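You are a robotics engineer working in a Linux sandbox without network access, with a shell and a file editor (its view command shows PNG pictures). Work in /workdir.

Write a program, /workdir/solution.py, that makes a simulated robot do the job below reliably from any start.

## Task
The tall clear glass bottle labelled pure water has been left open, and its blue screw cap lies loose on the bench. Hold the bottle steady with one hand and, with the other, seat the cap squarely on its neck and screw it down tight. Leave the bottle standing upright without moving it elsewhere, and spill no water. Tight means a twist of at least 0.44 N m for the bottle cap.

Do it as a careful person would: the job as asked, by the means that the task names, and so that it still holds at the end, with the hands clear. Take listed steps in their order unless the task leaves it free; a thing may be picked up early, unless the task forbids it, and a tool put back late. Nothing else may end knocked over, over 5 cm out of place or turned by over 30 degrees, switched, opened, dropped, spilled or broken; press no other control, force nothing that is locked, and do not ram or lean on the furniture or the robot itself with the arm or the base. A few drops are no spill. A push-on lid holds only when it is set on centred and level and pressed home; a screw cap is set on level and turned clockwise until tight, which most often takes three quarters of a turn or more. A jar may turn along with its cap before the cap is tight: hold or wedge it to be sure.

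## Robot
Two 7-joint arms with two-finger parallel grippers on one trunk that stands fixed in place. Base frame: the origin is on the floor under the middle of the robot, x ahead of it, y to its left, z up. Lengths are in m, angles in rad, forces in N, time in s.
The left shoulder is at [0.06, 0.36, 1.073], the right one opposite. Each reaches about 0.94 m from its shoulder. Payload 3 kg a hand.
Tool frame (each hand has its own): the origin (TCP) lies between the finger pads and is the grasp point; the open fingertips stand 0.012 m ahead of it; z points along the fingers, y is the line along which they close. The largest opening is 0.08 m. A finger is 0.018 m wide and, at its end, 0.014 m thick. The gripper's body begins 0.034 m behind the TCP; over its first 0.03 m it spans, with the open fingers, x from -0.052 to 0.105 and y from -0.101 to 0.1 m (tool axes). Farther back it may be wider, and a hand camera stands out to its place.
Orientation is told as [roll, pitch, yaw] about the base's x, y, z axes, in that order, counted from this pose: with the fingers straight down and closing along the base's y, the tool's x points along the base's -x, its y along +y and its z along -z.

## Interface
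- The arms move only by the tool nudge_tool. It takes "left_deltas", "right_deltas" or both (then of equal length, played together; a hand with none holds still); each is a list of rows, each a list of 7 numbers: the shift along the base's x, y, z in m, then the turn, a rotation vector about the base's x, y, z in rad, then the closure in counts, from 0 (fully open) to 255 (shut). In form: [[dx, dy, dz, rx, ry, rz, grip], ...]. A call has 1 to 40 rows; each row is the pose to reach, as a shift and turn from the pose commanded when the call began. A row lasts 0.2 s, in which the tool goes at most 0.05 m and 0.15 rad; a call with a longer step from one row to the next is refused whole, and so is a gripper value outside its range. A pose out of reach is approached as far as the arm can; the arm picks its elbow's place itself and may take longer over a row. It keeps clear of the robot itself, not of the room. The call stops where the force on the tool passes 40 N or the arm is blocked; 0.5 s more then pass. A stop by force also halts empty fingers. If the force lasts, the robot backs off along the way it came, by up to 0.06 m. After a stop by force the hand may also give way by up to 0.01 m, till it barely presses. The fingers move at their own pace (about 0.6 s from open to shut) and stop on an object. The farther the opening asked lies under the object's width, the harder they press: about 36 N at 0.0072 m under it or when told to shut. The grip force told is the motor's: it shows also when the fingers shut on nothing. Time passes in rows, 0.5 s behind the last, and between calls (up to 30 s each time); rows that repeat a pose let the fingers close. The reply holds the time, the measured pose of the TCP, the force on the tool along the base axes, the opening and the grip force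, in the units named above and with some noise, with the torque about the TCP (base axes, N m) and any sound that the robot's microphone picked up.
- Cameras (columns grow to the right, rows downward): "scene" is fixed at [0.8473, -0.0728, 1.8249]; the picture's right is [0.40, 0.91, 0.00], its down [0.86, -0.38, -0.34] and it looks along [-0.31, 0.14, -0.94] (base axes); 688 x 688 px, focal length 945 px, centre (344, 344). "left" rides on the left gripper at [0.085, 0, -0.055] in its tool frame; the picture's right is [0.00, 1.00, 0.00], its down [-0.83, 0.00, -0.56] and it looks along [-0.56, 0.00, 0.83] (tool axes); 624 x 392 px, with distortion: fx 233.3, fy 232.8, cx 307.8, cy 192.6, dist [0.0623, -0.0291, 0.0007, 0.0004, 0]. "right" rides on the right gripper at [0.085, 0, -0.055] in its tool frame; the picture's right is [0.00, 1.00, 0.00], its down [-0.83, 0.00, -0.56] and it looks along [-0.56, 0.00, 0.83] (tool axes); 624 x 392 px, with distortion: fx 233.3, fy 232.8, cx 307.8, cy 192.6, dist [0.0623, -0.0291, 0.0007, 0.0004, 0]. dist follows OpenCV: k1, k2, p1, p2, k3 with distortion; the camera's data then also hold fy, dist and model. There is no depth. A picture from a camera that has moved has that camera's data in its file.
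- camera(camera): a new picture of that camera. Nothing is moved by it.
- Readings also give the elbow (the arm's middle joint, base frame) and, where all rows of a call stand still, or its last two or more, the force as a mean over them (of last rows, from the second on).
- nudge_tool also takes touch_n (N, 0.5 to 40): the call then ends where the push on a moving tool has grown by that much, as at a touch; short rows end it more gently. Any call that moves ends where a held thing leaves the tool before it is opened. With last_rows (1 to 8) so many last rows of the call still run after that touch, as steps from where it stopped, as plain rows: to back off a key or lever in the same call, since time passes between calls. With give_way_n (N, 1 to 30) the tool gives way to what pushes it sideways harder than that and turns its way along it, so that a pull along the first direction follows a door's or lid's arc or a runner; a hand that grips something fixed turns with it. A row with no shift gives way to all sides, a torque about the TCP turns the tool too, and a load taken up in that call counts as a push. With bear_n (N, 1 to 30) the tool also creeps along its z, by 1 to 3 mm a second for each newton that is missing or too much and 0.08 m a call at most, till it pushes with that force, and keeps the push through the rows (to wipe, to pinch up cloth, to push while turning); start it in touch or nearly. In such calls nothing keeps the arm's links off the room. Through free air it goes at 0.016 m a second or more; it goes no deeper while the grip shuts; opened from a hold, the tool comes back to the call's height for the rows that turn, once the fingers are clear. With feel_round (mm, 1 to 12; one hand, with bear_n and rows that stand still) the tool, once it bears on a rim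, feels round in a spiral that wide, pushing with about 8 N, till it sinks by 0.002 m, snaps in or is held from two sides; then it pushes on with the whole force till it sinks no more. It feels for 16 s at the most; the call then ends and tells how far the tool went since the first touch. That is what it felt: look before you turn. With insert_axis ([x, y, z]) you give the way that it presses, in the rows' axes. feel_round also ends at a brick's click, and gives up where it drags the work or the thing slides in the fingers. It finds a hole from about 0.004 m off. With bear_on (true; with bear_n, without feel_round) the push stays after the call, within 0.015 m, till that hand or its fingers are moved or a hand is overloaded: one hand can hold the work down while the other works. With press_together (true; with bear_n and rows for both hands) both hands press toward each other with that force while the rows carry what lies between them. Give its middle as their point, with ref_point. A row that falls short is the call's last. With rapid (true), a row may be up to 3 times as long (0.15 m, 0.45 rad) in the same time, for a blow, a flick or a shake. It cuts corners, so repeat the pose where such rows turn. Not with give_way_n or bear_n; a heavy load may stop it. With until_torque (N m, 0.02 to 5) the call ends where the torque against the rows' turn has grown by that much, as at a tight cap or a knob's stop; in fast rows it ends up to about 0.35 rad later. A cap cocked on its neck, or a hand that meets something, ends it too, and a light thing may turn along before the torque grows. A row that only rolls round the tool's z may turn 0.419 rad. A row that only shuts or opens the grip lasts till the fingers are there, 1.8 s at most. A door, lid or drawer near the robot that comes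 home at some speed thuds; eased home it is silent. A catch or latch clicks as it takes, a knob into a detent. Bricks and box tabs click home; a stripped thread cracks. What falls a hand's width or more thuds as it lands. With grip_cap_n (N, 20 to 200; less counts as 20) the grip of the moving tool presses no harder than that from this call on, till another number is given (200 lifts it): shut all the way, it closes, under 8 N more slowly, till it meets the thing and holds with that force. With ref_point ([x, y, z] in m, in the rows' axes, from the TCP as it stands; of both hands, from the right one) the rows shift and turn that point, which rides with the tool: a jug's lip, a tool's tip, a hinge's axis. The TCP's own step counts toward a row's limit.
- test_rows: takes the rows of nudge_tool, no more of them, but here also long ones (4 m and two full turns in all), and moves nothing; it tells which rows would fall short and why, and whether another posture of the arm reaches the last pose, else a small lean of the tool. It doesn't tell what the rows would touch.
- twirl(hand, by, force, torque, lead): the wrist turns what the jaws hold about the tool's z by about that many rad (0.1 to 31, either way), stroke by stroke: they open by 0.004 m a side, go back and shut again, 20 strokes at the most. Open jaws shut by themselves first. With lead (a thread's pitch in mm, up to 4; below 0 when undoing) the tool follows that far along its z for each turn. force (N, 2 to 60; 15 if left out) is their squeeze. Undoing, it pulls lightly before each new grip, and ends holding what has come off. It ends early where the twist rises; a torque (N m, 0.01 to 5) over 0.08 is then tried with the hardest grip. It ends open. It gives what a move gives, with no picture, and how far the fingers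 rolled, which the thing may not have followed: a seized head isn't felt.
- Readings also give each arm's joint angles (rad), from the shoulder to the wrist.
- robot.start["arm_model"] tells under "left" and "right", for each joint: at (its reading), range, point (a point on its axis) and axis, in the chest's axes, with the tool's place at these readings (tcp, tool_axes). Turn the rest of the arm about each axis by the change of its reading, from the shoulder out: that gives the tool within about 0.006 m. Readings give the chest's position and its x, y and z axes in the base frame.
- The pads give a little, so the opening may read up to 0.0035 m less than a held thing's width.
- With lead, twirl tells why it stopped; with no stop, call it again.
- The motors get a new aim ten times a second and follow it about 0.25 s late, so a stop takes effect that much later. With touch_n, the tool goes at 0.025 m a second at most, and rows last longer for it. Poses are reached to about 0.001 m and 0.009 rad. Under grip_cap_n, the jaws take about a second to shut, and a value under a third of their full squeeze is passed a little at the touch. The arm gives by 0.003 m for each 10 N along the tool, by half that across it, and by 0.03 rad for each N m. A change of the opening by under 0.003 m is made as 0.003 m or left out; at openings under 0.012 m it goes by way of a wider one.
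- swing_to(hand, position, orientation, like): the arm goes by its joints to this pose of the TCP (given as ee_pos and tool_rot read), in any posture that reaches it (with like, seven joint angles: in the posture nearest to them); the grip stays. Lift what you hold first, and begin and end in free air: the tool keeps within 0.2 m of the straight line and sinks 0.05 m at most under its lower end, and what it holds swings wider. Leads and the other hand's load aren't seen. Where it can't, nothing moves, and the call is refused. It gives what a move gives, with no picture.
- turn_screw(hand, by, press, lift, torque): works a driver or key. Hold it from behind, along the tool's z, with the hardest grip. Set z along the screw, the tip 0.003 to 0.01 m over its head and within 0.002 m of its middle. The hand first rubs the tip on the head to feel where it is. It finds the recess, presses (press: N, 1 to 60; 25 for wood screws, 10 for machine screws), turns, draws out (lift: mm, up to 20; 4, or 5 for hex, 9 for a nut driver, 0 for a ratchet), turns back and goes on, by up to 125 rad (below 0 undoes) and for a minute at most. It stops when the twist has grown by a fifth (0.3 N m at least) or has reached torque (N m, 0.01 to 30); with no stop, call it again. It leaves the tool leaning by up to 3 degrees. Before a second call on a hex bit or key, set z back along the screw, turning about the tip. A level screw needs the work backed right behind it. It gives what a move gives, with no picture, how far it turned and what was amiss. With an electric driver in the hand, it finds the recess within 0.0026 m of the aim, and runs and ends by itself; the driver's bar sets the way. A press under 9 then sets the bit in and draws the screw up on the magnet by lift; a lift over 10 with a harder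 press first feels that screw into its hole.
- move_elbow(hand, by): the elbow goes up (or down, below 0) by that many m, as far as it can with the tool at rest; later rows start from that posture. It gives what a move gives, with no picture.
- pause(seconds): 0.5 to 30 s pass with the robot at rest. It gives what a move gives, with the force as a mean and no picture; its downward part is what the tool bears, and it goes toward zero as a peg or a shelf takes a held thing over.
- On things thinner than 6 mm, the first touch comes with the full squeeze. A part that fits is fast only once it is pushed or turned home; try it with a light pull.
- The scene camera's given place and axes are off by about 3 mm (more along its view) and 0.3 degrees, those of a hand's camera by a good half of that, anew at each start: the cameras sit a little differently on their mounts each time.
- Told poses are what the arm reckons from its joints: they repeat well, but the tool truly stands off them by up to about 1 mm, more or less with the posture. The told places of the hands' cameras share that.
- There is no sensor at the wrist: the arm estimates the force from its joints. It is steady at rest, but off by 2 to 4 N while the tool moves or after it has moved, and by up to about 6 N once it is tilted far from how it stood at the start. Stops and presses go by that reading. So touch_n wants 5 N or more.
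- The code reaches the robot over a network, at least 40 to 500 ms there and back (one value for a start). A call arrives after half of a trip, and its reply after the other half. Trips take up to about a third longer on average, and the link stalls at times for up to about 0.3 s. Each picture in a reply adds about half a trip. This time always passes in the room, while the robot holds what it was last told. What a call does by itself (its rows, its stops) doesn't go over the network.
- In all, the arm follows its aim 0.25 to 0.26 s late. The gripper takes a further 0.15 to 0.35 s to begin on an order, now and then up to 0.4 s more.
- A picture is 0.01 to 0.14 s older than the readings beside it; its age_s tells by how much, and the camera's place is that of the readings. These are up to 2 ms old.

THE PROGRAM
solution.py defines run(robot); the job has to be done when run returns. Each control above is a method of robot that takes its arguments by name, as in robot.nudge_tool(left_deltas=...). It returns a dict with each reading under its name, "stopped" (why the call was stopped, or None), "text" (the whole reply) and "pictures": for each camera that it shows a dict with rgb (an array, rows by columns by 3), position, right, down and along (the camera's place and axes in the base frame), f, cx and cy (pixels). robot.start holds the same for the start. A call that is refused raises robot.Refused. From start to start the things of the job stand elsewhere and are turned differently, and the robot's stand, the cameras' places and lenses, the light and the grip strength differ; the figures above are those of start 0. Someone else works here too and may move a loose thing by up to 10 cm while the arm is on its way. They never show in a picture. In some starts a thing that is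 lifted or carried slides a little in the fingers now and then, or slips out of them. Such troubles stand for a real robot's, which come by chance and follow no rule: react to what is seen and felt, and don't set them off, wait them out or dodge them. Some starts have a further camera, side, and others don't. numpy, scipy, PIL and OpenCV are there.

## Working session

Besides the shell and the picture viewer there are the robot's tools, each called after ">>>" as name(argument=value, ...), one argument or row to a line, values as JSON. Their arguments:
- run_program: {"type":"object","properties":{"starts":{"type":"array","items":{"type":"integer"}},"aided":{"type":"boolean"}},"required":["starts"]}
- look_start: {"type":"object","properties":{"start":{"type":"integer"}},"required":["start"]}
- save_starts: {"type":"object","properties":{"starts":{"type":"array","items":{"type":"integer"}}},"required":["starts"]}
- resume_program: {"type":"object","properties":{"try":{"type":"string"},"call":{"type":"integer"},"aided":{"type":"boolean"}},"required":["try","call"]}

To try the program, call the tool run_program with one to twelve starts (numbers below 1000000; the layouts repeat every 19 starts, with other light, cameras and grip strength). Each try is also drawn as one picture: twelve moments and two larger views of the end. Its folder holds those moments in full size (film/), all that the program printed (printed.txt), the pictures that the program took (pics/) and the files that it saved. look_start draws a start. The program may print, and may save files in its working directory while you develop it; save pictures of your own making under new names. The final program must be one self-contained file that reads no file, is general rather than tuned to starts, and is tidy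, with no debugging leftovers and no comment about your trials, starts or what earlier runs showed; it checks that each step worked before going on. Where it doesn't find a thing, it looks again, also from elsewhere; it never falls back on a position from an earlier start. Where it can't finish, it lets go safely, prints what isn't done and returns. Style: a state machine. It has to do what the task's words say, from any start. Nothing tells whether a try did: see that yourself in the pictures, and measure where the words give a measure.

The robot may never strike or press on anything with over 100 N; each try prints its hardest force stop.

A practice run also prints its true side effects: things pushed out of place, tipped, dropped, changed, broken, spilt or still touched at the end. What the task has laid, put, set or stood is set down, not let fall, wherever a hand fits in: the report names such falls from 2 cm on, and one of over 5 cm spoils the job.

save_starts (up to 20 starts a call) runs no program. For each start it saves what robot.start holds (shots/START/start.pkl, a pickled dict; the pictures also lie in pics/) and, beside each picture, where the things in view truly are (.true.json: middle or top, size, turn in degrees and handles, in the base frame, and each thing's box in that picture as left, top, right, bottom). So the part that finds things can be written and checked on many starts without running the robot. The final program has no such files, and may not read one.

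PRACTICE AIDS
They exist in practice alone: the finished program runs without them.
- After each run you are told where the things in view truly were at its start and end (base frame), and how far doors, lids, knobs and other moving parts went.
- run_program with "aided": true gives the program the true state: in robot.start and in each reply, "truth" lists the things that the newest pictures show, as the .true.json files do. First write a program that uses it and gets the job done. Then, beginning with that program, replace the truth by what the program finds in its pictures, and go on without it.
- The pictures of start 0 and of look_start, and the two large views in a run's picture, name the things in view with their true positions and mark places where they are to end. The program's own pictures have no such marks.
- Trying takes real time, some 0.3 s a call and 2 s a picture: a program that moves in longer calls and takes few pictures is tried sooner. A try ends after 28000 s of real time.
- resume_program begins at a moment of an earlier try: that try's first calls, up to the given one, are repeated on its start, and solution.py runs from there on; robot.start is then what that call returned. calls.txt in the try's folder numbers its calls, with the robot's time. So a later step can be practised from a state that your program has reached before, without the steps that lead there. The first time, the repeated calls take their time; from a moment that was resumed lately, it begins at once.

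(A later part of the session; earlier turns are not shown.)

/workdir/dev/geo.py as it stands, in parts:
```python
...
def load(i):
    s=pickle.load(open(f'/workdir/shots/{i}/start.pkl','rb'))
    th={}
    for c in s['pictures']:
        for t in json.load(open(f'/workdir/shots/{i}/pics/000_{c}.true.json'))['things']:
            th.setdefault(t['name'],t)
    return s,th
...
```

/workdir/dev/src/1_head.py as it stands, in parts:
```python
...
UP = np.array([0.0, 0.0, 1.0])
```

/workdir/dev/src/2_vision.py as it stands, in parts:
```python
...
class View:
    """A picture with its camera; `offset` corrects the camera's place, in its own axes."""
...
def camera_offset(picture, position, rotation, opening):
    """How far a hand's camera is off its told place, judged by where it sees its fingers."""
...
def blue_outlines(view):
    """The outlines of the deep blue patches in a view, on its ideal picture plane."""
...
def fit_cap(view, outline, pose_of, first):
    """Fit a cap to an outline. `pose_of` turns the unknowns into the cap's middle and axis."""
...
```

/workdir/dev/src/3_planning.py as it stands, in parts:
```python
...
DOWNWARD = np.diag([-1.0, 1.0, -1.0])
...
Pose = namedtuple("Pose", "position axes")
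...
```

>>> run_program(
  starts=[0,1,3],
  aided=true,
)

```text
start 0: the program ran to its end; ended at 40 s after 25 calls; force stops 0; side effects: stock water is still touched; stock water/cap is still touched; picture: runs/010_start0/film.png
truly, at the start (base frame, m): pure water bottle middle [0.69, -0.054, 0.946], turned 168.0 degrees; bottle cap middle [0.79, 0.1, 0.872], turned -90.0 degrees
truly, at the end (base frame, m): pure water bottle middle [0.69, -0.054, 0.946], turned 168.0 degrees; bottle cap middle [0.69, -0.053, 1.053], turned -41.0 degrees; medium beaker middle [0.935, -0.11, 0.907], turned -70.0 degrees; stir bar middle [0.938, -0.011, 0.864], turned -70.0 degrees; sponge middle [0.925, -0.25, 0.873]; stirrer dial middle [0.986, -0.159, 0.894], turned to 0.0 degrees (shut 0.0, open 180.0); vial cap middle [0.941, 0.132, 0.918], turned -84.0 degrees; sample vial middle [0.941, 0.132, 0.892], turned -84.0 degrees; vial cap middle [0.939, 0.174, 0.918], turned -92.0 degrees; sample vial middle [0.939, 0.174, 0.892], turned -92.0 degrees; vial rack middle [0.96, 0.175, 0.873], turned -87.0 degrees; vial cap middle [0.937, 0.216, 0.918], turned -100.0 degrees; sample vial middle [0.937, 0.216, 0.892], turned -100.0 degrees; vial cap middle [0.981, 0.176, 0.918], turned -76.0 degrees; sample vial middle [0.981, 0.176, 0.892], turned -76.0 degrees; magnetic stirrer middle [1.09, -0.12, 0.895], turned -88.0 degrees
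truly, parts that move: stirrer dial turns from 0 (shut) to 180 (open) degrees: 0 at the start, 0 to 0 on the way, 0 at the end; spare computer power button slides from 0 (shut) to 2 (open) mm: -0 at the start, -0 to -0 on the way, -0 at the end; syringe plunger slides from 0 (shut) to 60 (open) mm: -0 at the start, -0 to -0 on the way, -0 at the end; top lab drawer unit drawer slides from 0 (shut) to 455 (open) mm: 0 at the start, 0 to 0 on the way, 0 at the end
 0.1, 0.872]y-90t0 
     17.3 r nudge8 {'touch_n': 6.0} p[0.6838, -0.0603, 0.925] r[-2.578, 1.57, 1.466] F[0.1, -4.0, 2.5] Mz 0.09/0.01 w0.08 tle[0.69, -0.054, 0.946]y168t0 cap[0.79, 0.1, 0.872]y-90t0 
     18.8 r nudge1  p[0.6839, -0.0604, 0.9251] r[-2.005, 1.569, 2.037] F[-0.1, -3.8, 2.6] Mz 0.11/0.0 w0.0768 tle[0.69, -0.054, 0.946]y168t0 cap[0.79, 0.1, 0.872]y-90t0  q[0.267, 0.55, 0.049, 2.066, 2.475, 1.129, 0.298]
   cam right tle[0.69, -0.054, 0.946]y168t0 cap[0.79, 0.1, 0.872]y-90t0
      water [ 0.6899 -0.0528  0.9359] 1.0
      sight_bottle [ 0.6899 -0.0528  0.9359] 
== do_pick
     20.4 l nudge1  p[0.5856, 0.2067, 1.2604] r[0.0, 0.0, 0.0] F[-0.1, -0.8, 0.4] Mz 0.0/0.1 w0.0709 tle[0.69, -0.054, 0.946]y168t0 cap[0.79, 0.1, 0.872]y-90t0 
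     23.5 l nudge12  p[0.7909, 0.1007, 1.0869] r[-0.003, -0.091, -0.338] F[-0.6, -0.1, 0.9] Mz -0.15/0.12 w0.0709 tle[0.69, -0.054, 0.946]y168t0 cap[0.79, 0.1, 0.872]y-90t0 
   cam left tle[0.69, -0.054, 0.946]y168t0 cap[0.79, 0.1, 0.872]y-90t0
      sight_cap [0.7903 0.0997 0.8725] 
     26.1 l nudge8  p[0.7898, 0.0999, 0.9207] r[0.002, -0.003, -0.339] F[-0.4, 0.6, 1.4] Mz -0.09/0.03 w0.0709 tle[0.69, -0.054, 0.946]y168t0 cap[0.79, 0.1, 0.872]y-90t0 
   cam left tle[0.69, -0.054, 0.946]y168t0 cap[0.79, 0.1, 0.872]y-90t0
      sight_cap [0.7897 0.1002 0.8725] 
     30.4 l nudge16 {'touch_n': 8} p[0.79, 0.1002, 0.8756] r[0.002, -0.003, -0.339] F[-0.5, -0.5, 1.0] Mz -0.09/0.09 w0.0709 tle[0.69, -0.054, 0.946]y168t0 cap[0.79, 0.1, 0.872]y-90t0 
   cam left tle[0.69, -0.054, 0.946]y168t0 cap[0.79, 0.1, 0.872]y-90t0
      sight_cap [0.7897 0.1    0.8725] 
     32.9 l nudge1  p[0.79, 0.1002, 0.8758] r[0.002, -0.003, -0.339] F[-0.8, -0.4, 1.1] Mz -0.11/0.06 w0.0522 tle[0.69, -0.054, 0.946]y168t0 cap[0.79, 0.1, 0.873]y-90t0  q[0.257, 0.972, 0.143, 1.079, -0.134, 1.096, 0.059]
     35.4 l nudge9  p[0.7895, 0.1002, 1.0872] r[-0.004, -0.084, -0.339] F[0.0, 0.3, -0.7] Mz -0.15/0.03 w0.0522 tle[0.69, -0.054, 0.946]y168t0 cap[0.79, 0.1, 1.084]y-90t5 
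== do_seat
     38.3 l nudge11  p[0.6897, -0.0522, 1.0873] r[-0.002, -0.003, 0.52] F[0.1, 0.0, -0.4] Mz -0.1/0.09 w0.0522 tle[0.69, -0.054, 0.946]y168t0 cap[0.69, -0.052, 1.084]y-41t0 
     39.5 l nudge3  p[0.6902, -0.0526, 1.0559] r[0.0, -0.003, 0.52] F[0.0, 0.1, 1.6] Mz -0.14/0.09 w0.0522 tle[0.69, -0.054, 0.946]y168t0 cap[0.69, -0.053, 1.053]y-41t0 
   cam left tle[0.69, -0.054, 0.946]y168t0 cap[0.69, -0.053, 1.053]y-41t0
SEAT: the cap doesn't sit well in the fingers
== do_recover

start 1: the program ran to its end; ended at 187 s after 104 calls; force stops 0; side effects: none; picture: runs/010_start1/film.png
truly, at the start (base frame, m): pure water bottle middle [0.738, -0.126, 0.946], turned -143.0 degrees; bottle cap middle [0.74, 0.05, 0.872], turned -90.0 degrees; vial cap middle [0.887, 0.166, 0.918], turned -100.0 degrees; vial cap middle [0.889, 0.124, 0.918], turned -92.0 degrees
truly, at the end (base frame, m): pure water bottle middle [0.722, -0.116, 0.946], turned 166.0 degrees; bottle cap middle [0.722, -0.116, 1.023], turned -83.0 degrees; stir bar middle [0.888, -0.061, 0.864], turned -70.0 degrees; vial cap middle [0.891, 0.082, 0.918], turned -84.0 degrees; medium beaker middle [0.885, -0.16, 0.907], turned -70.0 degrees; sample vial middle [0.891, 0.082, 0.892], turned -84.0 degrees; vial cap middle [0.889, 0.124, 0.918], turned -92.0 degrees; sample vial middle [0.889, 0.124, 0.892], turned -92.0 degrees; vial cap middle [0.887, 0.166, 0.918], turned -100.0 degrees; vial rack middle [0.91, 0.125, 0.873], turned -87.0 degrees; sample vial middle [0.887, 0.166, 0.892], turned -100.0 degrees; vial cap middle [0.931, 0.126, 0.918], turned -76.0 degrees; stirrer dial middle [0.936, -0.209, 0.894], turned to 0.0 degrees (shut 0.0, open 180.0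); sponge middle [0.875, -0.3, 0.873]; mixer cup middle [0.98, -0.38, 0.951], slid to -0.0 (shut 0.0, open 0.004); measuring cylinder middle [0.89, -0.49, 0.985], turned -90.0 degrees
truly, parts that move: spare computer power button slides from 0 (shut) to 2 (open) mm: -0 at the start, -0 to -0 on the way, -0 at the end; syringe plunger slides from 0 (shut) to 60 (open) mm: -0 at the start, -0 to -0 on the way, -0 at the end; top lab drawer unit drawer slides from 0 (shut) to 455 (open) mm: 0 at the start, 0 to 0 on the way, 0 at the end; mixer cup slides from 0 (shut) to 4 (open) mm: -0 at the start, -0 to -0 on the way, -0 at the end; stirrer dial turns from 0 (shut) to 180 (open) degrees: 0 at the start, 0 to 0 on the way, 0 at the end
 168.8 r nudge20 {'until_torque': 0.35} p[0.7255, -0.1168, 1.0268] r[0.0, -0.005, 0.803] F[1.2, -0.6, 0.6] Mz -0.04/0.2 w0.0515 tle[0.725, -0.117, 0.946]y168t0 cap[0.725, -0.117, 1.023]y-82t0 ['stopped in row 2 (right hand): the torque grew by the amount asked; the commanded pose is now the measured one']
    170.1 r nudge20 {'until_torque': 0.35} p[0.7253, -0.1164, 1.0268] r[0.0, -0.005, 0.794] F[1.3, 0.8, 1.5] Mz -0.03/0.09 w0.0515 tle[0.724, -0.117, 0.946]y167t0 cap[0.724, -0.117, 1.023]y-82t0 ['stopped in row 2 (right hand): the torque grew by the amount asked; the commanded pose is now the measured one']
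    171.3 r nudge20 {'until_torque': 0.35} p[0.725, -0.1163, 1.0268] r[0.0, -0.005, 0.785] F[0.2, -0.4, 1.4] Mz 0.06/0.0 w0.0515 tle[0.724, -0.117, 0.946]y167t0 cap[0.724, -0.116, 1.023]y-83t0 ['stopped in row 2 (right hand): the torque grew by the amount asked; the commanded pose is now the measured one']
    172.5 r nudge2  p[0.7242, -0.1159, 1.0269] r[0.0, -0.005, 0.764] F[0.3, -0.4, 1.0] Mz 0.59/-0.35 w0.0515 tle[0.724, -0.116, 0.946]y166t0 cap[0.724, -0.116, 1.023]y-84t0 
    173.8 r nudge2  p[0.7241, -0.1157, 1.027] r[0.002, -0.005, 0.744] F[-1.1, 1.0, 0.9] Mz 1.26/-1.1 w0.0515 tle[0.723, -0.116, 0.946]y164t0 cap[0.723, -0.116, 1.023]y-85t0 
== do_release
    175.1 r nudge1  p[0.7246, -0.1164, 1.0272] r[0.002, -0.005, 0.698] F[0.8, 0.6, 0.3] Mz 0.01/0.11 w0.0704 tle[0.724, -0.116, 0.946]y167t0 cap[0.724, -0.116, 1.023]y-83t0 
    176.6 r nudge3  p[0.7243, -0.1166, 1.0625] r[0.002, -0.005, 0.7] F[0.7, 0.1, -0.6] Mz -0.24/0.1 w0.0704 tle[0.724, -0.116, 0.946]y167t0 cap[0.724, -0.116, 1.023]y-83t0 
    178.1 l nudge1  p[0.724, -0.1013, 0.9253] r[2.573, 1.568, -2.136] F[2.0, -1.1, 2.8] Mz 0.09/-0.24 w0.0801 tle[0.722, -0.116, 0.946]y166t0 cap[0.722, -0.116, 1.023]y-83t0 
    180.4 l nudge7  p[0.7239, -0.0612, 0.9249] r[2.541, 1.567, -2.168] F[1.7, -0.8, 3.4] Mz 0.14/-0.22 w0.0801 tle[0.722, -0.116, 0.946]y166t0 cap[0.722, -0.116, 1.023]y-83t0 
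    183.1 l nudge9  p[0.6648, -0.0324, 0.9747] r[0.527, 1.569, 2.745] F[1.6, -1.9, 3.2] Mz 0.21/-0.12 w0.0801 tle[0.722, -0.116, 0.946]y166t0 cap[0.722, -0.116, 1.023]y-83t0 
== do_verify
   cam left tle[0.722, -0.116, 0.946]y166t0 cap[0.722, -0.116, 1.023]y-83t0
   cam right tle[0.722, -0.116, 0.946]y166t0 cap[0.722, -0.116, 1.023]y-83t0
    186.7 r nudge6  p[0.6753, -0.1965, 1.1221] r[0.002, -0.005, 0.698] F[0.7, 3.6, 0.4] Mz 0.05/0.21 w0.0704 tle[0.722, -0.116, 0.946]y166t0 cap[0.722, -0.116, 1.023]y-83t0

start 3: the program ran to its end; ended at 133 s after 88 calls; force stops 0; side effects: none; picture: runs/010_start3/film.png
truly, at the start (base frame, m): pure water bottle middle [0.683, -0.195, 0.946], turned 31.0 degrees; bottle cap middle [0.74, 0.1, 0.872], turned -90.0 degrees; vial cap middle [0.889, 0.174, 0.918], turned -92.0 degrees; vial cap middle [0.891, 0.132, 0.918], turned -84.0 degrees; vial cap middle [0.887, 0.216, 0.918], turned -100.0 degrees; sample vial middle [0.889, 0.174, 0.892], turned -92.0 degrees; sample vial middle [0.891, 0.132, 0.892], turned -84.0 degrees; sample vial middle [0.887, 0.216, 0.892], turned -100.0 degrees; vial cap middle [0.931, 0.176, 0.918], turned -76.0 degrees; vial rack middle [0.91, 0.175, 0.873], turned -87.0 degrees; sample vial middle [0.931, 0.176, 0.892], turned -76.0 degrees; spare computer power button middle [1.034, 0.182, 1.028], slid to -0.0 (shut 0.0, open 0.002); syringe plunger middle [0.881, 0.296, 0.865], slid to -0.0 (shut 0.0, open 0.06); stir bar middle [0.888, -0.011, 0.864], turned -70.0 degrees; glass syringe middle [0.887, 0.374, 0.865], turned 86.0 degrees; measuring cylinder middle [0.89, -0.44, 0.985], turned -90.0 degrees
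truly, at the end (base frame, m): pure water bottle middle [0.684, -0.198, 0.946], turned 9.0 degrees; bottle cap middle [0.684, -0.198, 1.023], turned -118.0 degrees; sponge middle [0.875, -0.25, 0.873]; medium beaker middle [0.885, -0.11, 0.907], turned -70.0 degrees; measuring cylinder middle [0.89, -0.44, 0.985], turned -90.0 degrees; stirrer dial middle [0.936, -0.159, 0.894], turned to 0.0 degrees (shut 0.0, open 180.0); stir bar middle [0.888, -0.011, 0.864], turned -70.0 degrees; mixer cup middle [0.98, -0.33, 0.951], slid to -0.0 (shut 0.0, open 0.004); vortex mixer middle [0.98, -0.33, 0.899], turned -95.0 degrees; vial cap middle [0.891, 0.132, 0.918], turned -84.0 degrees; weighing dish middle [0.888, -0.535, 0.871], turned -90.0 degrees; sample vial middle [0.891, 0.132, 0.892], turned -84.0 degrees; vial cap middle [0.889, 0.174, 0.918], turned -92.0 degrees
truly, parts that move: spare computer power button slides from 0 (shut) to 2 (open) mm: -0 at the start, -0 to -0 on the way, -0 at the end; syringe plunger slides from 0 (shut) to 60 (open) mm: -0 at the start, -0 to -0 on the way, -0 at the end; stirrer dial turns from 0 (shut) to 180 (open) degrees: 0 at the start, 0 to 0 on the way, 0 at the end; mixer cup slides from 0 (shut) to 4 (open) mm: -0 at the start, -0 to -0 on the way, -0 at the end; top lab drawer unit drawer slides from 0 (shut) to 455 (open) mm: 0 at the start, 0 to 0 on the way, 0 at the end
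4, -0.195, 0.946]y11t0 cap[0.684, -0.195, 1.023]y-117t0 ['stopped in row 2 (left hand): the torque grew by the amount asked; the commanded pose is now the measured one']
    120.7 l nudge14 {'until_torque': 0.35} p[0.6849, -0.1953, 1.028] r[-0.005, -0.45, -0.34] F[0.4, -1.7, -0.1] Mz 0.35/0.35 w0.0521 tle[0.684, -0.196, 0.946]y10t0 cap[0.684, -0.195, 1.023]y-118t0 ['stopped in row 2 (left hand): the torque grew by the amount asked; the commanded pose is now the measured one']
    121.8 l nudge14 {'until_torque': 0.35} p[0.6847, -0.1956, 1.0279] r[-0.002, -0.452, -0.358] F[0.1, -0.8, 2.3] Mz 0.28/0.36 w0.0521 tle[0.684, -0.196, 0.946]y9t0 cap[0.684, -0.196, 1.023]y-119t0 ['stopped in row 2 (left hand): the torque grew by the amount asked; the commanded pose is now the measured one']
    122.9 l nudge14 {'until_torque': 0.35} p[0.6848, -0.1955, 1.0279] r[-0.002, -0.453, -0.373] F[1.8, -1.7, 1.5] Mz 0.56/0.24 w0.0521 tle[0.684, -0.195, 0.946]y8t0 cap[0.684, -0.195, 1.023]y-120t0 ['stopped in row 2 (left hand): the torque grew by the amount asked; the commanded pose is now the measured one']
    124.0 l nudge2  p[0.6847, -0.1946, 1.0279] r[-0.003, -0.456, -0.386] F[-1.4, 0.7, 2.4] Mz 1.35/-0.65 w0.0521 tle[0.684, -0.195, 0.946]y8t0 cap[0.684, -0.195, 1.023]y-120t0 
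== do_release
    125.4 l nudge1  p[0.685, -0.1955, 1.028] r[-0.003, -0.456, -0.412] F[1.2, -1.7, 0.8] Mz 0.46/0.45 w0.0701 tle[0.684, -0.195, 0.946]y8t0 cap[0.684, -0.195, 1.023]y-119t0 
    126.6 l nudge3  p[0.6846, -0.1954, 1.0629] r[-0.004, -0.454, -0.412] F[-0.8, -1.0, 1.4] Mz 0.3/0.45 w0.0701 tle[0.684, -0.195, 0.946]y8t0 cap[0.684, -0.195, 1.023]y-119t0 
    127.5 r nudge1  p[0.6736, -0.1998, 0.9246] r[1.972, 1.567, -0.749] F[5.4, -0.8, 1.0] Mz 0.46/0.29 w0.08 tle[0.684, -0.198, 0.946]y9t0 cap[0.684, -0.198, 1.023]y-118t0 
    129.3 r nudge6  p[0.6438, -0.2257, 0.9249] r[1.937, 1.567, -0.792] F[5.2, -0.5, 0.4] Mz 0.29/0.3 w0.08 tle[0.684, -0.198, 0.946]y9t0 cap[0.684, -0.198, 1.023]y-118t0 
    130.9 r nudge5  p[0.5898, -0.2724, 0.9748] r[1.869, 1.568, -0.86] F[4.6, -2.2, 1.2] Mz 0.43/0.34 w0.08 tle[0.684, -0.198, 0.946]y9t0 cap[0.684, -0.198, 1.023]y-118t0 
== do_verify
   cam left tle[0.684, -0.198, 0.946]y9t0 cap[0.684, -0.198, 1.023]y-118t0
   cam right tle[0.684, -0.198, 0.946]y9t0 cap[0.684, -0.198, 1.023]y-118t0
    133.2 l nudge6  p[0.6347, -0.1153, 1.1228] r[-0.003, -0.457, -0.412] F[2.2, -0.9, 1.5] Mz 0.34/0.51 w0.0701 tle[0.684, -0.198, 0.946]y9t0 cap[0.684, -0.198, 1.023]y-118t0
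```

```bash
cd /workdir; sed -e 's/the torque grew by the amount asked; the commanded pose is now the measured one//' -e 's/, /,/g' -e 's/ q\[.*//' runs/010_start1/printed.txt | cut -c1-235 | awk 'NR<=84 || NR%6==0'
```

```text
truth {'pure water bottle': [0.738,-0.126,0.946],'bottle cap': [0.74,0.05,0.872]}
== do_survey
      water [ 0.7391 -0.1286  0.9362] 0.98
      water [ 0.7392 -0.1248  0.9385] 1.0
      find_bottle [ 0.7392 -0.1248  0.9385] 
      find_cap [0.739  0.0489 0.8725] 
== do_plan
   plan [ 0.7392 -0.1248  0.9385] [0.739  0.0489 0.8725] capper right hold az -53 False pick 25 [  3.  82. -44.] [  0.  82. -44.]
== do_pick
      2.4 r nudge1  p[0.5246,-0.3226,1.2079] r[0.0,0.0,0.0] F[-0.1,0.1,-0.1] Mz 0.01/0.02 w0.0711 tle[0.738,-0.126,0.946]y-143t0 cap[0.74,0.05,0.872]y-90t0 
      6.9 r nudge18  p[0.7388,0.0488,1.0865] r[-0.001,-0.166,0.438] F[0.6,-0.1,1.6] Mz -0.12/0.06 w0.0711 tle[0.738,-0.126,0.946]y-143t0 cap[0.74,0.05,0.872]y-90t0 
   cam right tle[0.738,-0.126,0.946]y-143t0 cap[0.74,0.05,0.872]y-90t0
      sight_cap [0.74   0.0498 0.8725] 
     10.3 r nudge8  p[0.7398,0.0494,0.9213] r[0.0,-0.044,0.44] F[-0.8,1.6,2.1] Mz -0.05/0.09 w0.0711 tle[0.738,-0.126,0.946]y-143t0 cap[0.74,0.05,0.872]y-90t0 
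   cam right tle[0.738,-0.126,0.946]y-143t0 cap[0.74,0.05,0.872]y-90t0
      sight_cap [0.74   0.05   0.8725] 
     15.2 r nudge16 {'touch_n': 8} p[0.7401,0.0498,0.8767] r[0.0,-0.042,0.44] F[-0.3,0.4,2.6] Mz -0.12/0.08 w0.0711 tle[0.738,-0.126,0.946]y-143t0 cap[0.74,0.05,0.872]y-90t0 
   cam right tle[0.738,-0.126,0.946]y-143t0 cap[0.74,0.05,0.872]y-90t0
      sight_cap [0.7402 0.0498 0.8725] 
     18.0 r nudge1  p[0.7401,0.0498,0.8768] r[0.0,-0.042,0.44] F[-0.3,0.5,2.7] Mz -0.12/0.08 w0.0526 tle[0.738,-0.126,0.946]y-143t0 cap[0.74,0.05,0.873]y-90t0 
     20.7 r nudge9  p[0.7406,0.0499,1.0866] r[-0.001,-0.162,0.442] F[0.3,1.4,-0.2] Mz -0.16/0.02 w0.0526 tle[0.738,-0.126,0.946]y-143t0 cap[0.741,0.05,1.082]y-90t7 
     24.1 r nudge13  p[0.739,-0.2045,1.0871] r[-0.002,-0.045,1.434] F[-0.7,2.7,1.4] Mz 0.0/-0.16 w0.0526 tle[0.738,-0.126,0.946]y-143t0 cap[0.739,-0.204,1.083]y-33t0 
== do_hold
     25.3 l nudge1  p[0.5895,0.2119,1.2284] r[0.0,-0.002,-0.002] F[0.8,0.7,1.2] Mz -0.17/0.02 w0.0801 tle[0.738,-0.126,0.946]y-143t0 cap[0.739,-0.204,1.082]y-33t0 
     29.6 l swing0  p[0.6663,-0.0296,1.1923] r[2.981,1.567,-1.078] F[1.7,-2.4,3.4] Mz 0.3/0.04 w0.0801 tle[0.738,-0.126,0.946]y-143t0 cap[0.739,-0.204,1.082]y-33t0 
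     31.5 l nudge5  p[0.6662,-0.0291,1.1114] r[-0.072,1.566,2.152] F[1.3,-2.6,3.2] Mz 0.57/0.0 w0.0801 tle[0.738,-0.126,0.946]y-143t0 cap[0.739,-0.204,1.082]y-33t0 
   cam left tle[0.738,-0.126,0.946]y-143t0 cap[0.739,-0.204,1.082]y-33t0
      water [ 0.7394 -0.1287  0.9352] 0.97
      sight_bottle [ 0.7394 -0.1287  0.9352] 
     34.8 l nudge9  p[0.6669,-0.0333,0.9247] r[-0.18,1.565,2.044] F[2.2,-3.1,3.5] Mz 0.26/-0.03 w0.0801 tle[0.738,-0.126,0.946]y-143t0 cap[0.739,-0.204,1.082]y-33t0 
   cam left tle[0.738,-0.126,0.946]y-143t0 cap[0.739,-0.204,1.082]y-33t0
      water [ 0.7394 -0.1288  0.9371] 0.76
      sight_bottle [ 0.7394 -0.1288  0.9371] 
     37.4 l nudge4  p[0.7061,-0.0852,0.9244] r[0.045,1.566,2.265] F[0.8,-2.4,3.0] Mz 0.42/0.01 w0.0801 tle[0.738,-0.126,0.946]y-143t0 cap[0.739,-0.204,1.082]y-33t0 
   cam left tle[0.738,-0.126,0.946]y-143t0 cap[0.739,-0.204,1.082]y-33t0
      water [ 0.7384 -0.128   0.9368] 0.96
      sight_bottle [ 0.7384 -0.128   0.9368] 
     39.5 l nudge3  p[0.7191,-0.1024,0.9243] r[-0.011,1.566,2.21] F[1.8,-2.3,1.2] Mz 0.33/0.03 w0.0801 tle[0.738,-0.126,0.946]y-143t0 cap[0.739,-0.204,1.082]y-33t0 
     40.9 l nudge2  p[0.7192,-0.1024,0.9255] r[-0.018,1.566,2.205] F[0.8,-2.6,1.8] Mz 0.39/0.03 w0.0801 tle[0.738,-0.126,0.946]y-143t0 cap[0.739,-0.204,1.082]y-33t0 
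     43.3 l nudge8 {'touch_n': 6.0} p[0.7319,-0.1196,0.9259] r[0.005,1.566,2.226] F[0.1,-2.9,3.6] Mz 0.4/0.05 w0.0801 tle[0.738,-0.126,0.946]y-143t0 cap[0.739,-0.204,1.082]y-33t0 
     45.3 l nudge1  p[0.732,-0.1195,0.926] r[0.302,1.565,2.52] F[0.8,-1.6,3.7] Mz 0.23/0.04 w0.077 tle[0.738,-0.126,0.946]y-143t0 cap[0.739,-0.204,1.082]y-33t0 
   cam left tle[0.738,-0.126,0.946]y-143t0 cap[0.739,-0.204,1.082]y-33t0
      water [ 0.7382 -0.1273  0.9365] 1.0
      sight_bottle [ 0.7382 -0.1273  0.9365] 
== do_seat
     47.7 r nudge4  p[0.7381,-0.1273,1.0873] r[-0.002,-0.044,1.433] F[-0.5,-0.6,0.3] Mz -0.15/0.33 w0.0526 tle[0.738,-0.126,0.946]y-143t0 cap[0.738,-0.127,1.083]y-33t0 
     49.1 r nudge3  p[0.7381,-0.127,1.0561] r[0.0,-0.044,1.433] F[0.4,-0.2,0.4] Mz -0.07/0.21 w0.0526 tle[0.738,-0.126,0.946]y-143t0 cap[0.738,-0.127,1.052]y-33t0 
   cam right tle[0.738,-0.126,0.946]y-143t0 cap[0.738,-0.127,1.052]y-33t0
      sight_held_cap Cap(centre=array([ 0.7371,-0.126 , 1.052 ]),axis=array([0.,0.,1.]),misfit=np.float64(0.00744731108273318)) [-0.0006  0.      0.0041]
      water [ 0.7374 -0.1235  0.9355] 0.85
     51.1 r nudge2  p[0.738,-0.1285,1.0539] r[-0.002,-0.046,1.433] F[0.5,0.6,1.7] Mz -0.12/0.32 w0.0526 tle[0.738,-0.126,0.946]y-143t0 cap[0.738,-0.128,1.05]y-33t0 
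     54.1 r nudge11 {'touch_n': 6.0} p[0.7377,-0.1271,1.0312] r[0.0,-0.042,1.433] F[0.9,2.6,2.8] Mz -0.02/0.35 w0.0526 tle[0.738,-0.126,0.946]y-144t0 cap[0.738,-0.127,1.027]y-33t0 ["stopped in row 11 (right hand): the force on the tool
     55.5 r nudge3 {'touch_n': 6.0} p[0.7376,-0.1273,1.0312] r[0.0,-0.044,1.433] F[1.7,2.6,2.0] Mz -0.03/0.42 w0.0526 tle[0.738,-0.127,0.946]y-144t0 cap[0.737,-0.127,1.027]y-33t0 ["stopped in row 3 (right hand): the force on the tool c
   cam right tle[0.738,-0.127,0.946]y-144t0 cap[0.737,-0.127,1.027]y-33t0
      sight_held_cap Cap(centre=array([ 0.7371,-0.1262, 1.0274]),axis=array([0.,0.,1.]),misfit=np.float64(0.007154854874248217)) [-0.0008  0.      0.0039]
== do_screw
     63.9 r nudge28 {'until_torque': 0.35} p[0.7372,-0.1265,1.0299] r[0.005,-0.049,-0.766] F[2.1,2.4,0.9] Mz -0.12/0.46 w0.0526 tle[0.737,-0.126,0.946]y-144t0 cap[0.737,-0.126,1.026]y-159t0 
     65.5 r nudge1  p[0.7375,-0.1264,1.0298] r[0.005,-0.049,-0.764] F[0.2,1.8,2.1] Mz -0.12/0.49 w0.0616 tle[0.738,-0.126,0.946]y-144t0 cap[0.738,-0.126,1.026]y-159t0 
     71.1 r nudge24  p[0.7381,-0.1279,1.0298] r[-0.002,-0.004,1.435] F[-0.4,1.0,1.0] Mz -0.04/0.51 w0.0616 tle[0.738,-0.126,0.946]y-144t0 cap[0.738,-0.126,1.026]y-159t0 
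     73.1 r nudge1  p[0.7378,-0.1279,1.0297] r[-0.002,-0.004,1.433] F[-0.6,0.9,1.0] Mz -0.05/0.47 w0.0526 tle[0.738,-0.126,0.946]y-144t0 cap[0.738,-0.126,1.026]y-159t0 
     80.9 r nudge28 {'until_torque': 0.35} p[0.7377,-0.1264,1.0284] r[-0.002,0.0,-0.766] F[-2.7,2.9,0.4] Mz -0.1/0.29 w0.0526 tle[0.738,-0.127,0.946]y-144t0 cap[0.738,-0.127,1.024]y75t0 
     82.4 r nudge1  p[0.7376,-0.1266,1.0284] r[-0.002,-0.002,-0.766] F[-0.2,0.8,0.2] Mz -0.15/0.4 w0.0625 tle[0.738,-0.127,0.946]y-144t0 cap[0.738,-0.127,1.024]y75t0 
     88.0 r nudge23  p[0.7383,-0.1274,1.0281] r[0.0,-0.004,1.438] F[-1.2,1.0,1.0] Mz -0.03/0.33 w0.0625 tle[0.738,-0.126,0.946]y-144t0 cap[0.738,-0.126,1.024]y75t0 
     90.0 r nudge1  p[0.738,-0.1276,1.0287] r[0.001,-0.004,1.434] F[-3.5,0.6,1.5] Mz -0.05/0.39 w0.0521 tle[0.738,-0.126,0.946]y-144t0 cap[0.738,-0.126,1.024]y75t0 
     95.8 r nudge28 {'until_torque': 0.35} p[0.7377,-0.1266,1.0277] r[0.0,-0.003,-0.1] F[0.2,0.9,-0.2] Mz -0.04/0.49 w0.0521 tle[0.738,-0.127,0.946]y-144t0 cap[0.738,-0.127,1.023]y-13t0 ['stopped in row 21 (right hand): ']
     98.1 r nudge9 {'until_torque': 0.35} p[0.7374,-0.1263,1.0275] r[0.0,-0.005,-0.321] F[1.7,1.9,1.1] Mz -0.23/0.45 w0.0521 tle[0.738,-0.126,0.946]y-145t0 cap[0.738,-0.126,1.023]y-26t0 ['stopped in row 4 (right hand): ']
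     99.4 r nudge6 {'until_torque': 0.35} p[0.7375,-0.1261,1.0276] r[0.0,-0.005,-0.36] F[0.3,1.1,-0.4] Mz -0.57/0.89 w0.0521 tle[0.738,-0.126,0.946]y-145t0 cap[0.738,-0.126,1.023]y-28t0 ['stopped in row 2 (right hand): ']
    100.7 r nudge6 {'until_torque': 0.35} p[0.7372,-0.1259,1.0276] r[0.0,-0.005,-0.401] F[1.2,2.8,0.1] Mz -0.45/0.74 w0.0521 tle[0.738,-0.126,0.946]y-146t0 cap[0.738,-0.126,1.023]y-30t0 ['stopped in row 3 (right hand): ']
    102.0 r nudge5 {'until_torque': 0.35} p[0.737,-0.1256,1.0276] r[-0.001,-0.005,-0.445] F[1.7,1.4,0.7] Mz -0.49/0.62 w0.0521 tle[0.737,-0.126,0.946]y-147t0 cap[0.737,-0.126,1.023]y-33t0 ['stopped in row 3 (right hand): ']
    103.3 r nudge5 {'until_torque': 0.35} p[0.7368,-0.1254,1.0275] r[0.0,-0.005,-0.489] F[0.7,2.7,0.7] Mz -0.43/0.8 w0.0521 tle[0.737,-0.126,0.946]y-148t0 cap[0.737,-0.126,1.023]y-35t0 ['stopped in row 3 (right hand): ']
    104.6 r nudge4 {'until_torque': 0.35} p[0.7366,-0.125,1.0276] r[0.0,-0.003,-0.529] F[0.5,2.4,1.2] Mz -0.35/0.64 w0.0521 tle[0.737,-0.125,0.946]y-149t0 cap[0.737,-0.125,1.023]y-38t0 ['stopped in row 3 (right hand): ']
    105.9 r nudge3 {'until_torque': 0.35} p[0.7364,-0.1249,1.0276] r[0.0,-0.005,-0.564] F[0.7,2.5,1.3] Mz -0.16/0.55 w0.0521 tle[0.737,-0.125,0.946]y-150t0 cap[0.737,-0.125,1.023]y-39t0 ['stopped in row 2 (right hand): ']
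    107.1 r nudge3 {'until_torque': 0.35} p[0.7359,-0.1245,1.0273] r[0.0,-0.005,-0.585] F[1.3,0.4,0.2] Mz -0.09/0.33 w0.0521 tle[0.736,-0.125,0.946]y-151t0 cap[0.736,-0.125,1.023]y-41t0 ['stopped in row 2 (right hand): ']
    108.4 r nudge3 {'until_torque': 0.35} p[0.7355,-0.1241,1.0273] r[0.0,-0.005,-0.601] F[-0.3,1.5,1.6] Mz -0.01/0.28 w0.0521 tle[0.736,-0.124,0.946]y-152t0 cap[0.736,-0.124,1.023]y-42t0 ['stopped in row 2 (right hand): ']
    109.7 r nudge3 {'until_torque': 0.35} p[0.7354,-0.1239,1.0275] r[0.0,-0.006,-0.616] F[1.1,2.1,1.5] Mz -0.02/0.35 w0.0521 tle[0.736,-0.124,0.946]y-153t0 cap[0.736,-0.124,1.023]y-42t0 ['stopped in row 2 (right hand): ']
    111.0 r nudge2 {'until_torque': 0.35} p[0.7352,-0.1237,1.0275] r[0.0,-0.005,-0.632] F[1.8,1.8,1.9] Mz -0.24/0.49 w0.0521 tle[0.736,-0.124,0.946]y-154t0 cap[0.736,-0.124,1.023]y-43t0 ['stopped in row 2 (right hand): ']
    112.3 r nudge2 {'until_torque': 0.35} p[0.7349,-0.1235,1.0275] r[0.0,-0.006,-0.651] F[0.4,1.7,1.2] Mz -0.1/0.08 w0.0521 tle[0.735,-0.124,0.946]y-155t0 cap[0.735,-0.124,1.023]y-45t0 ['stopped in row 2 (right hand): ']
    113.5 r nudge2 {'until_torque': 0.35} p[0.7348,-0.1235,1.0276] r[0.001,-0.005,-0.665] F[0.5,1.7,1.1] Mz -0.07/0.13 w0.0521 tle[0.735,-0.124,0.946]y-156t0 cap[0.735,-0.124,1.023]y-45t0 ['stopped in row 2 (right hand): ']
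    114.7 r nudge2 {'until_torque': 0.35} p[0.7345,-0.1235,1.0276] r[0.0,-0.005,-0.681] F[-0.1,1.1,1.6] Mz -0.02/0.29 w0.0521 tle[0.735,-0.124,0.946]y-157t0 cap[0.735,-0.124,1.023]y-46t0 ['stopped in row 2 (right hand): ']
    116.1 r nudge2 {'until_torque': 0.35} p[0.7343,-0.1233,1.0276] r[0.002,-0.006,-0.695] F[0.5,0.6,1.3] Mz -0.14/0.31 w0.0521 tle[0.735,-0.123,0.946]y-158t0 cap[0.735,-0.123,1.023]y-47t0 ['stopped in row 2 (right hand): ']
    117.3 r nudge1 {'until_torque': 0.35} p[0.7341,-0.1231,1.0277] r[0.0,-0.005,-0.712] F[0.6,0.7,0.0] Mz -0.05/0.35 w0.0521 tle[0.734,-0.123,0.946]y-159t0 cap[0.734,-0.123,1.023]y-48t0 ['stopped in row 1 (right hand): ']
    118.6 r nudge1 {'until_torque': 0.35} p[0.7339,-0.1231,1.0277] r[0.0,-0.005,-0.723] F[0.8,0.1,1.2] Mz -0.05/0.11 w0.0521 tle[0.734,-0.123,0.946]y-159t0 cap[0.734,-0.123,1.023]y-49t0 ['stopped in row 1 (right hand): ']
    120.1 r nudge1  p[0.734,-0.1231,1.0276] r[0.0,-0.005,-0.723] F[1.5,0.2,0.9] Mz -0.14/0.04 w0.062 tle[0.734,-0.123,0.946]y-159t0 cap[0.734,-0.123,1.023]y-48t0 
    125.6 r nudge23  p[0.7342,-0.123,1.0267] r[0.001,-0.002,1.435] F[1.1,1.5,0.6] Mz -0.22/0.08 w0.062 tle[0.734,-0.123,0.946]y-159t0 cap[0.734,-0.123,1.023]y-48t0 
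    133.9 r nudge27 {'until_torque': 0.35} p[0.7339,-0.123,1.0266] r[0.003,-0.003,1.318] F[2.5,1.2,0.5] Mz -0.38/0.59 w0.0515 tle[0.734,-0.123,0.946]y-164t0 cap[0.734,-0.123,1.023]y-53t0 ['stopped in row 2 (right hand): ']
    141.7 r nudge24 {'until_torque': 0.35} p[0.7329,-0.1234,1.0266] r[0.002,-0.003,1.099] F[1.4,-1.4,0.3] Mz -0.45/0.55 w0.0515 tle[0.733,-0.123,0.946]y-176t0 cap[0.733,-0.123,1.023]y-65t0 ['stopped in row 3 (right hand): ']
    149.1 r nudge23 {'until_torque': 0.35} p[0.731,-0.122,1.0271] r[0.003,-0.004,0.997] F[0.3,0.4,1.2] Mz 0.0/0.07 w0.0515 tle[0.73,-0.122,0.946]y178t0 cap[0.731,-0.122,1.023]y-71t0 ['stopped in row 2 (right hand): ']
    156.4 r nudge22 {'until_torque': 0.35} p[0.729,-0.1199,1.0269] r[0.002,-0.005,0.93] F[-1.1,0.9,-0.2] Mz -0.06/0.07 w0.0515 tle[0.728,-0.12,0.946]y175t0 cap[0.728,-0.12,1.023]y-74t0 ['stopped in row 2 (right hand): ']
    164.0 r nudge21 {'until_torque': 0.35} p[0.727,-0.1184,1.0268] r[0.0,-0.005,0.853] F[-2.0,0.6,1.4] Mz 0.03/0.23 w0.0515 tle[0.726,-0.119,0.946]y171t0 cap[0.726,-0.119,1.023]y-79t0 ['stopped in row 2 (right hand): ']
    171.3 r nudge20 {'until_torque': 0.35} p[0.725,-0.1163,1.0268] r[0.0,-0.005,0.785] F[0.2,-0.4,1.4] Mz 0.06/0.0 w0.0515 tle[0.724,-0.117,0.946]y167t0 cap[0.724,-0.116,1.023]y-83t0 ['stopped in row 2 (right hand): ']
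    178.1 l nudge1  p[0.724,-0.1013,0.9253] r[2.573,1.568,-2.136] F[2.0,-1.1,2.8] Mz 0.09/-0.24 w0.0801 tle[0.722,-0.116,0.946]y166t0 cap[0.722,-0.116,1.023]y-83t0 
    186.7 r nudge6  p[0.6753,-0.1965,1.1221] r[0.002,-0.005,0.698] F[0.7,3.6,0.4] Mz 0.05/0.21 w0.0704 tle[0.722,-0.116,0.946]y166t0 cap[0.722,-0.116,1.023]y-83t0 
```

```bash
cd /workdir/dev; ls ../runs/010_start0; cat > vl.py <<'E'
import pickle,glob
exec(''.join(open(f'/workdir/dev/src/{f}.py').read() for f in('1_head','2_vision','3_planning')))
np.set_printoptions(precision=4,suppress=True,linewidth=220)
def logs(run):
    L=pickle.load(open(f'/workdir/runs/{run}/log.pkl','rb'))
    for e in L:
        e['pic']['rgb']=cv2.imdecode(e['png'],1)
        h=e['cam']
        if h in('left','right'):
            e['pose']=Pose(np.array(e['read'][h+'_ee_pos']),Rotation.from_euler('xyz',e['read'][h+'_tool_rot']).as_matrix()@DOWNWARD); e['w']=e['read'][h+'_grip_width']
    return L
def sheet(ims,name,cols=3,scale=1):
    ims=[cv2.resize(np.ascontiguousarray(i),None,fx=scale,fy=scale,interpolation=cv2.INTER_CUBIC) for i in ims]
    H=max(i.shape[0] for i in ims); W=max(i.shape[1] for i in ims); rows=-(-len(ims)//cols)
    S=np.zeros((rows*H,cols*W,3),np.uint8)
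    for k,i in enumerate(ims): S[k//cols*H:k//cols*H+i.shape[0],k%cols*W:k%cols*W+i.shape[1]]=i
    cv2.imwrite(name,S[...,::-1])
E
cat > t3.py <<'E'
exec(open('vl.py').read())
ims=[]
for run in('010_start0','010_start1','010_start3'):
    for e in logs(run):
        o=camera_offset(e['pic'],*e['pose'],e['w'])
        print(run,e['state'],e['cam'],e['w'],o)
        if e['state']=='do_seat' and len(ims)<6:
            v=View(e['pic'],o); ol=max(blue_outlines(v),key=len)
            print('    ',fit_cap(v,ol,lambda c:(c,UP),e['pose'].position))
            ims.append(e['pic']['rgb'][150:392,170:450])
sheet(ims,'a.png',3,2)
E
python t3.py
```

```text
calls.txt
film
film.png
log.pkl
pics
printed.txt
solution.py
010_start0 do_hold right 0.08 [0.0011 0.0005 0.0003]
010_start0 do_hold right 0.08 [0.0007 0.0007 0.0001]
010_start0 do_hold right 0.08 [0.0009 0.0005 0.0004]
010_start0 do_hold right 0.0768 [0.0011 0.0006 0.0001]
010_start0 do_pick left 0.0709 [ 0.0004 -0.0003 -0.0016]
010_start0 do_pick left 0.0709 [ 0.0004 -0.0002 -0.0012]
010_start0 do_pick left 0.0709 [ 0.0005 -0.0004 -0.0009]
010_start0 do_seat left 0.0522 [ 0.0004 -0.0004 -0.0008]
     Cap(centre=array([ 0.6935, -0.0501,  1.0456]), axis=array([0., 0., 1.]), misfit=np.float64(0.031030013734896684))
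010_start1 do_pick right 0.0711 [ 0.0003 -0.0003  0.    ]
010_start1 do_pick right 0.0711 [-0.0003 -0.0002 -0.0007]
010_start1 do_pick right 0.0711 [ 0.0008 -0.0001 -0.0006]
010_start1 do_hold left 0.0801 [0.0007 0.002  0.0012]
010_start1 do_hold left 0.0801 [0.0006 0.002  0.0008]
010_start1 do_hold left 0.0801 [0.0008 0.0019 0.0015]
010_start1 do_hold left 0.077 [0.001  0.0015 0.0009]
010_start1 do_seat right 0.0526 [-0.0005 -0.0009 -0.0005]
     Cap(centre=array([ 0.7379, -0.1267,  1.0516]), axis=array([0., 0., 1.]), misfit=np.float64(0.007447311100778339))
010_start1 do_seat right 0.0526 [-0.0002 -0.0011 -0.0009]
     Cap(centre=array([ 0.7373, -0.1271,  1.0272]), axis=array([0., 0., 1.]), misfit=np.float64(0.007154854873709643))
010_start1 do_verify left 0.0801 [0.0007 0.0017 0.0006]
010_start1 do_verify right 0.0704 [-0.0001 -0.     -0.0006]
010_start3 do_hold right 0.08 [0.003  0.0016 0.0047]
010_start3 do_hold right 0.08 [0.0031 0.0014 0.0045]
010_start3 do_hold right 0.08 [0.0029 0.0017 0.0047]
010_start3 do_hold right 0.0757 [0.0036 0.0016 0.0045]
010_start3 do_pick left 0.0709 [-0.     -0.0015 -0.0006]
010_start3 do_pick left 0.0709 [ 0.     -0.0015 -0.0006]
010_start3 do_pick left 0.0709 [-0.0001 -0.0013 -0.0005]
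010_start3 do_seat left 0.0522 [-0.0003 -0.0016 -0.0005]
     Cap(centre=array([ 0.6852, -0.1954,  1.0504]), axis=array([0., 0., 1.]), misfit=np.float64(0.013778682359282974))
010_start3 do_seat left 0.0522 [-0.0003 -0.0018 -0.0005]
     Cap(centre=array([ 0.6836, -0.195 ,  1.0426]), axis=array([0., 0., 1.]), misfit=np.float64(0.01370709143073891))
010_start3 do_seat left 0.0522 [-0.     -0.0015 -0.0006]
     Cap(centre=array([ 0.6866, -0.1955,  1.0513]), axis=array([0., 0., 1.]), misfit=np.float64(0.013210188198050166))
010_start3 do_seat left 0.0522 [-0.0003 -0.0016 -0.0008]
010_start3 do_verify left 0.0701 [ 0.0001 -0.0014 -0.0007]
010_start3 do_verify right 0.08 [0.0032 0.0013 0.0048]
```

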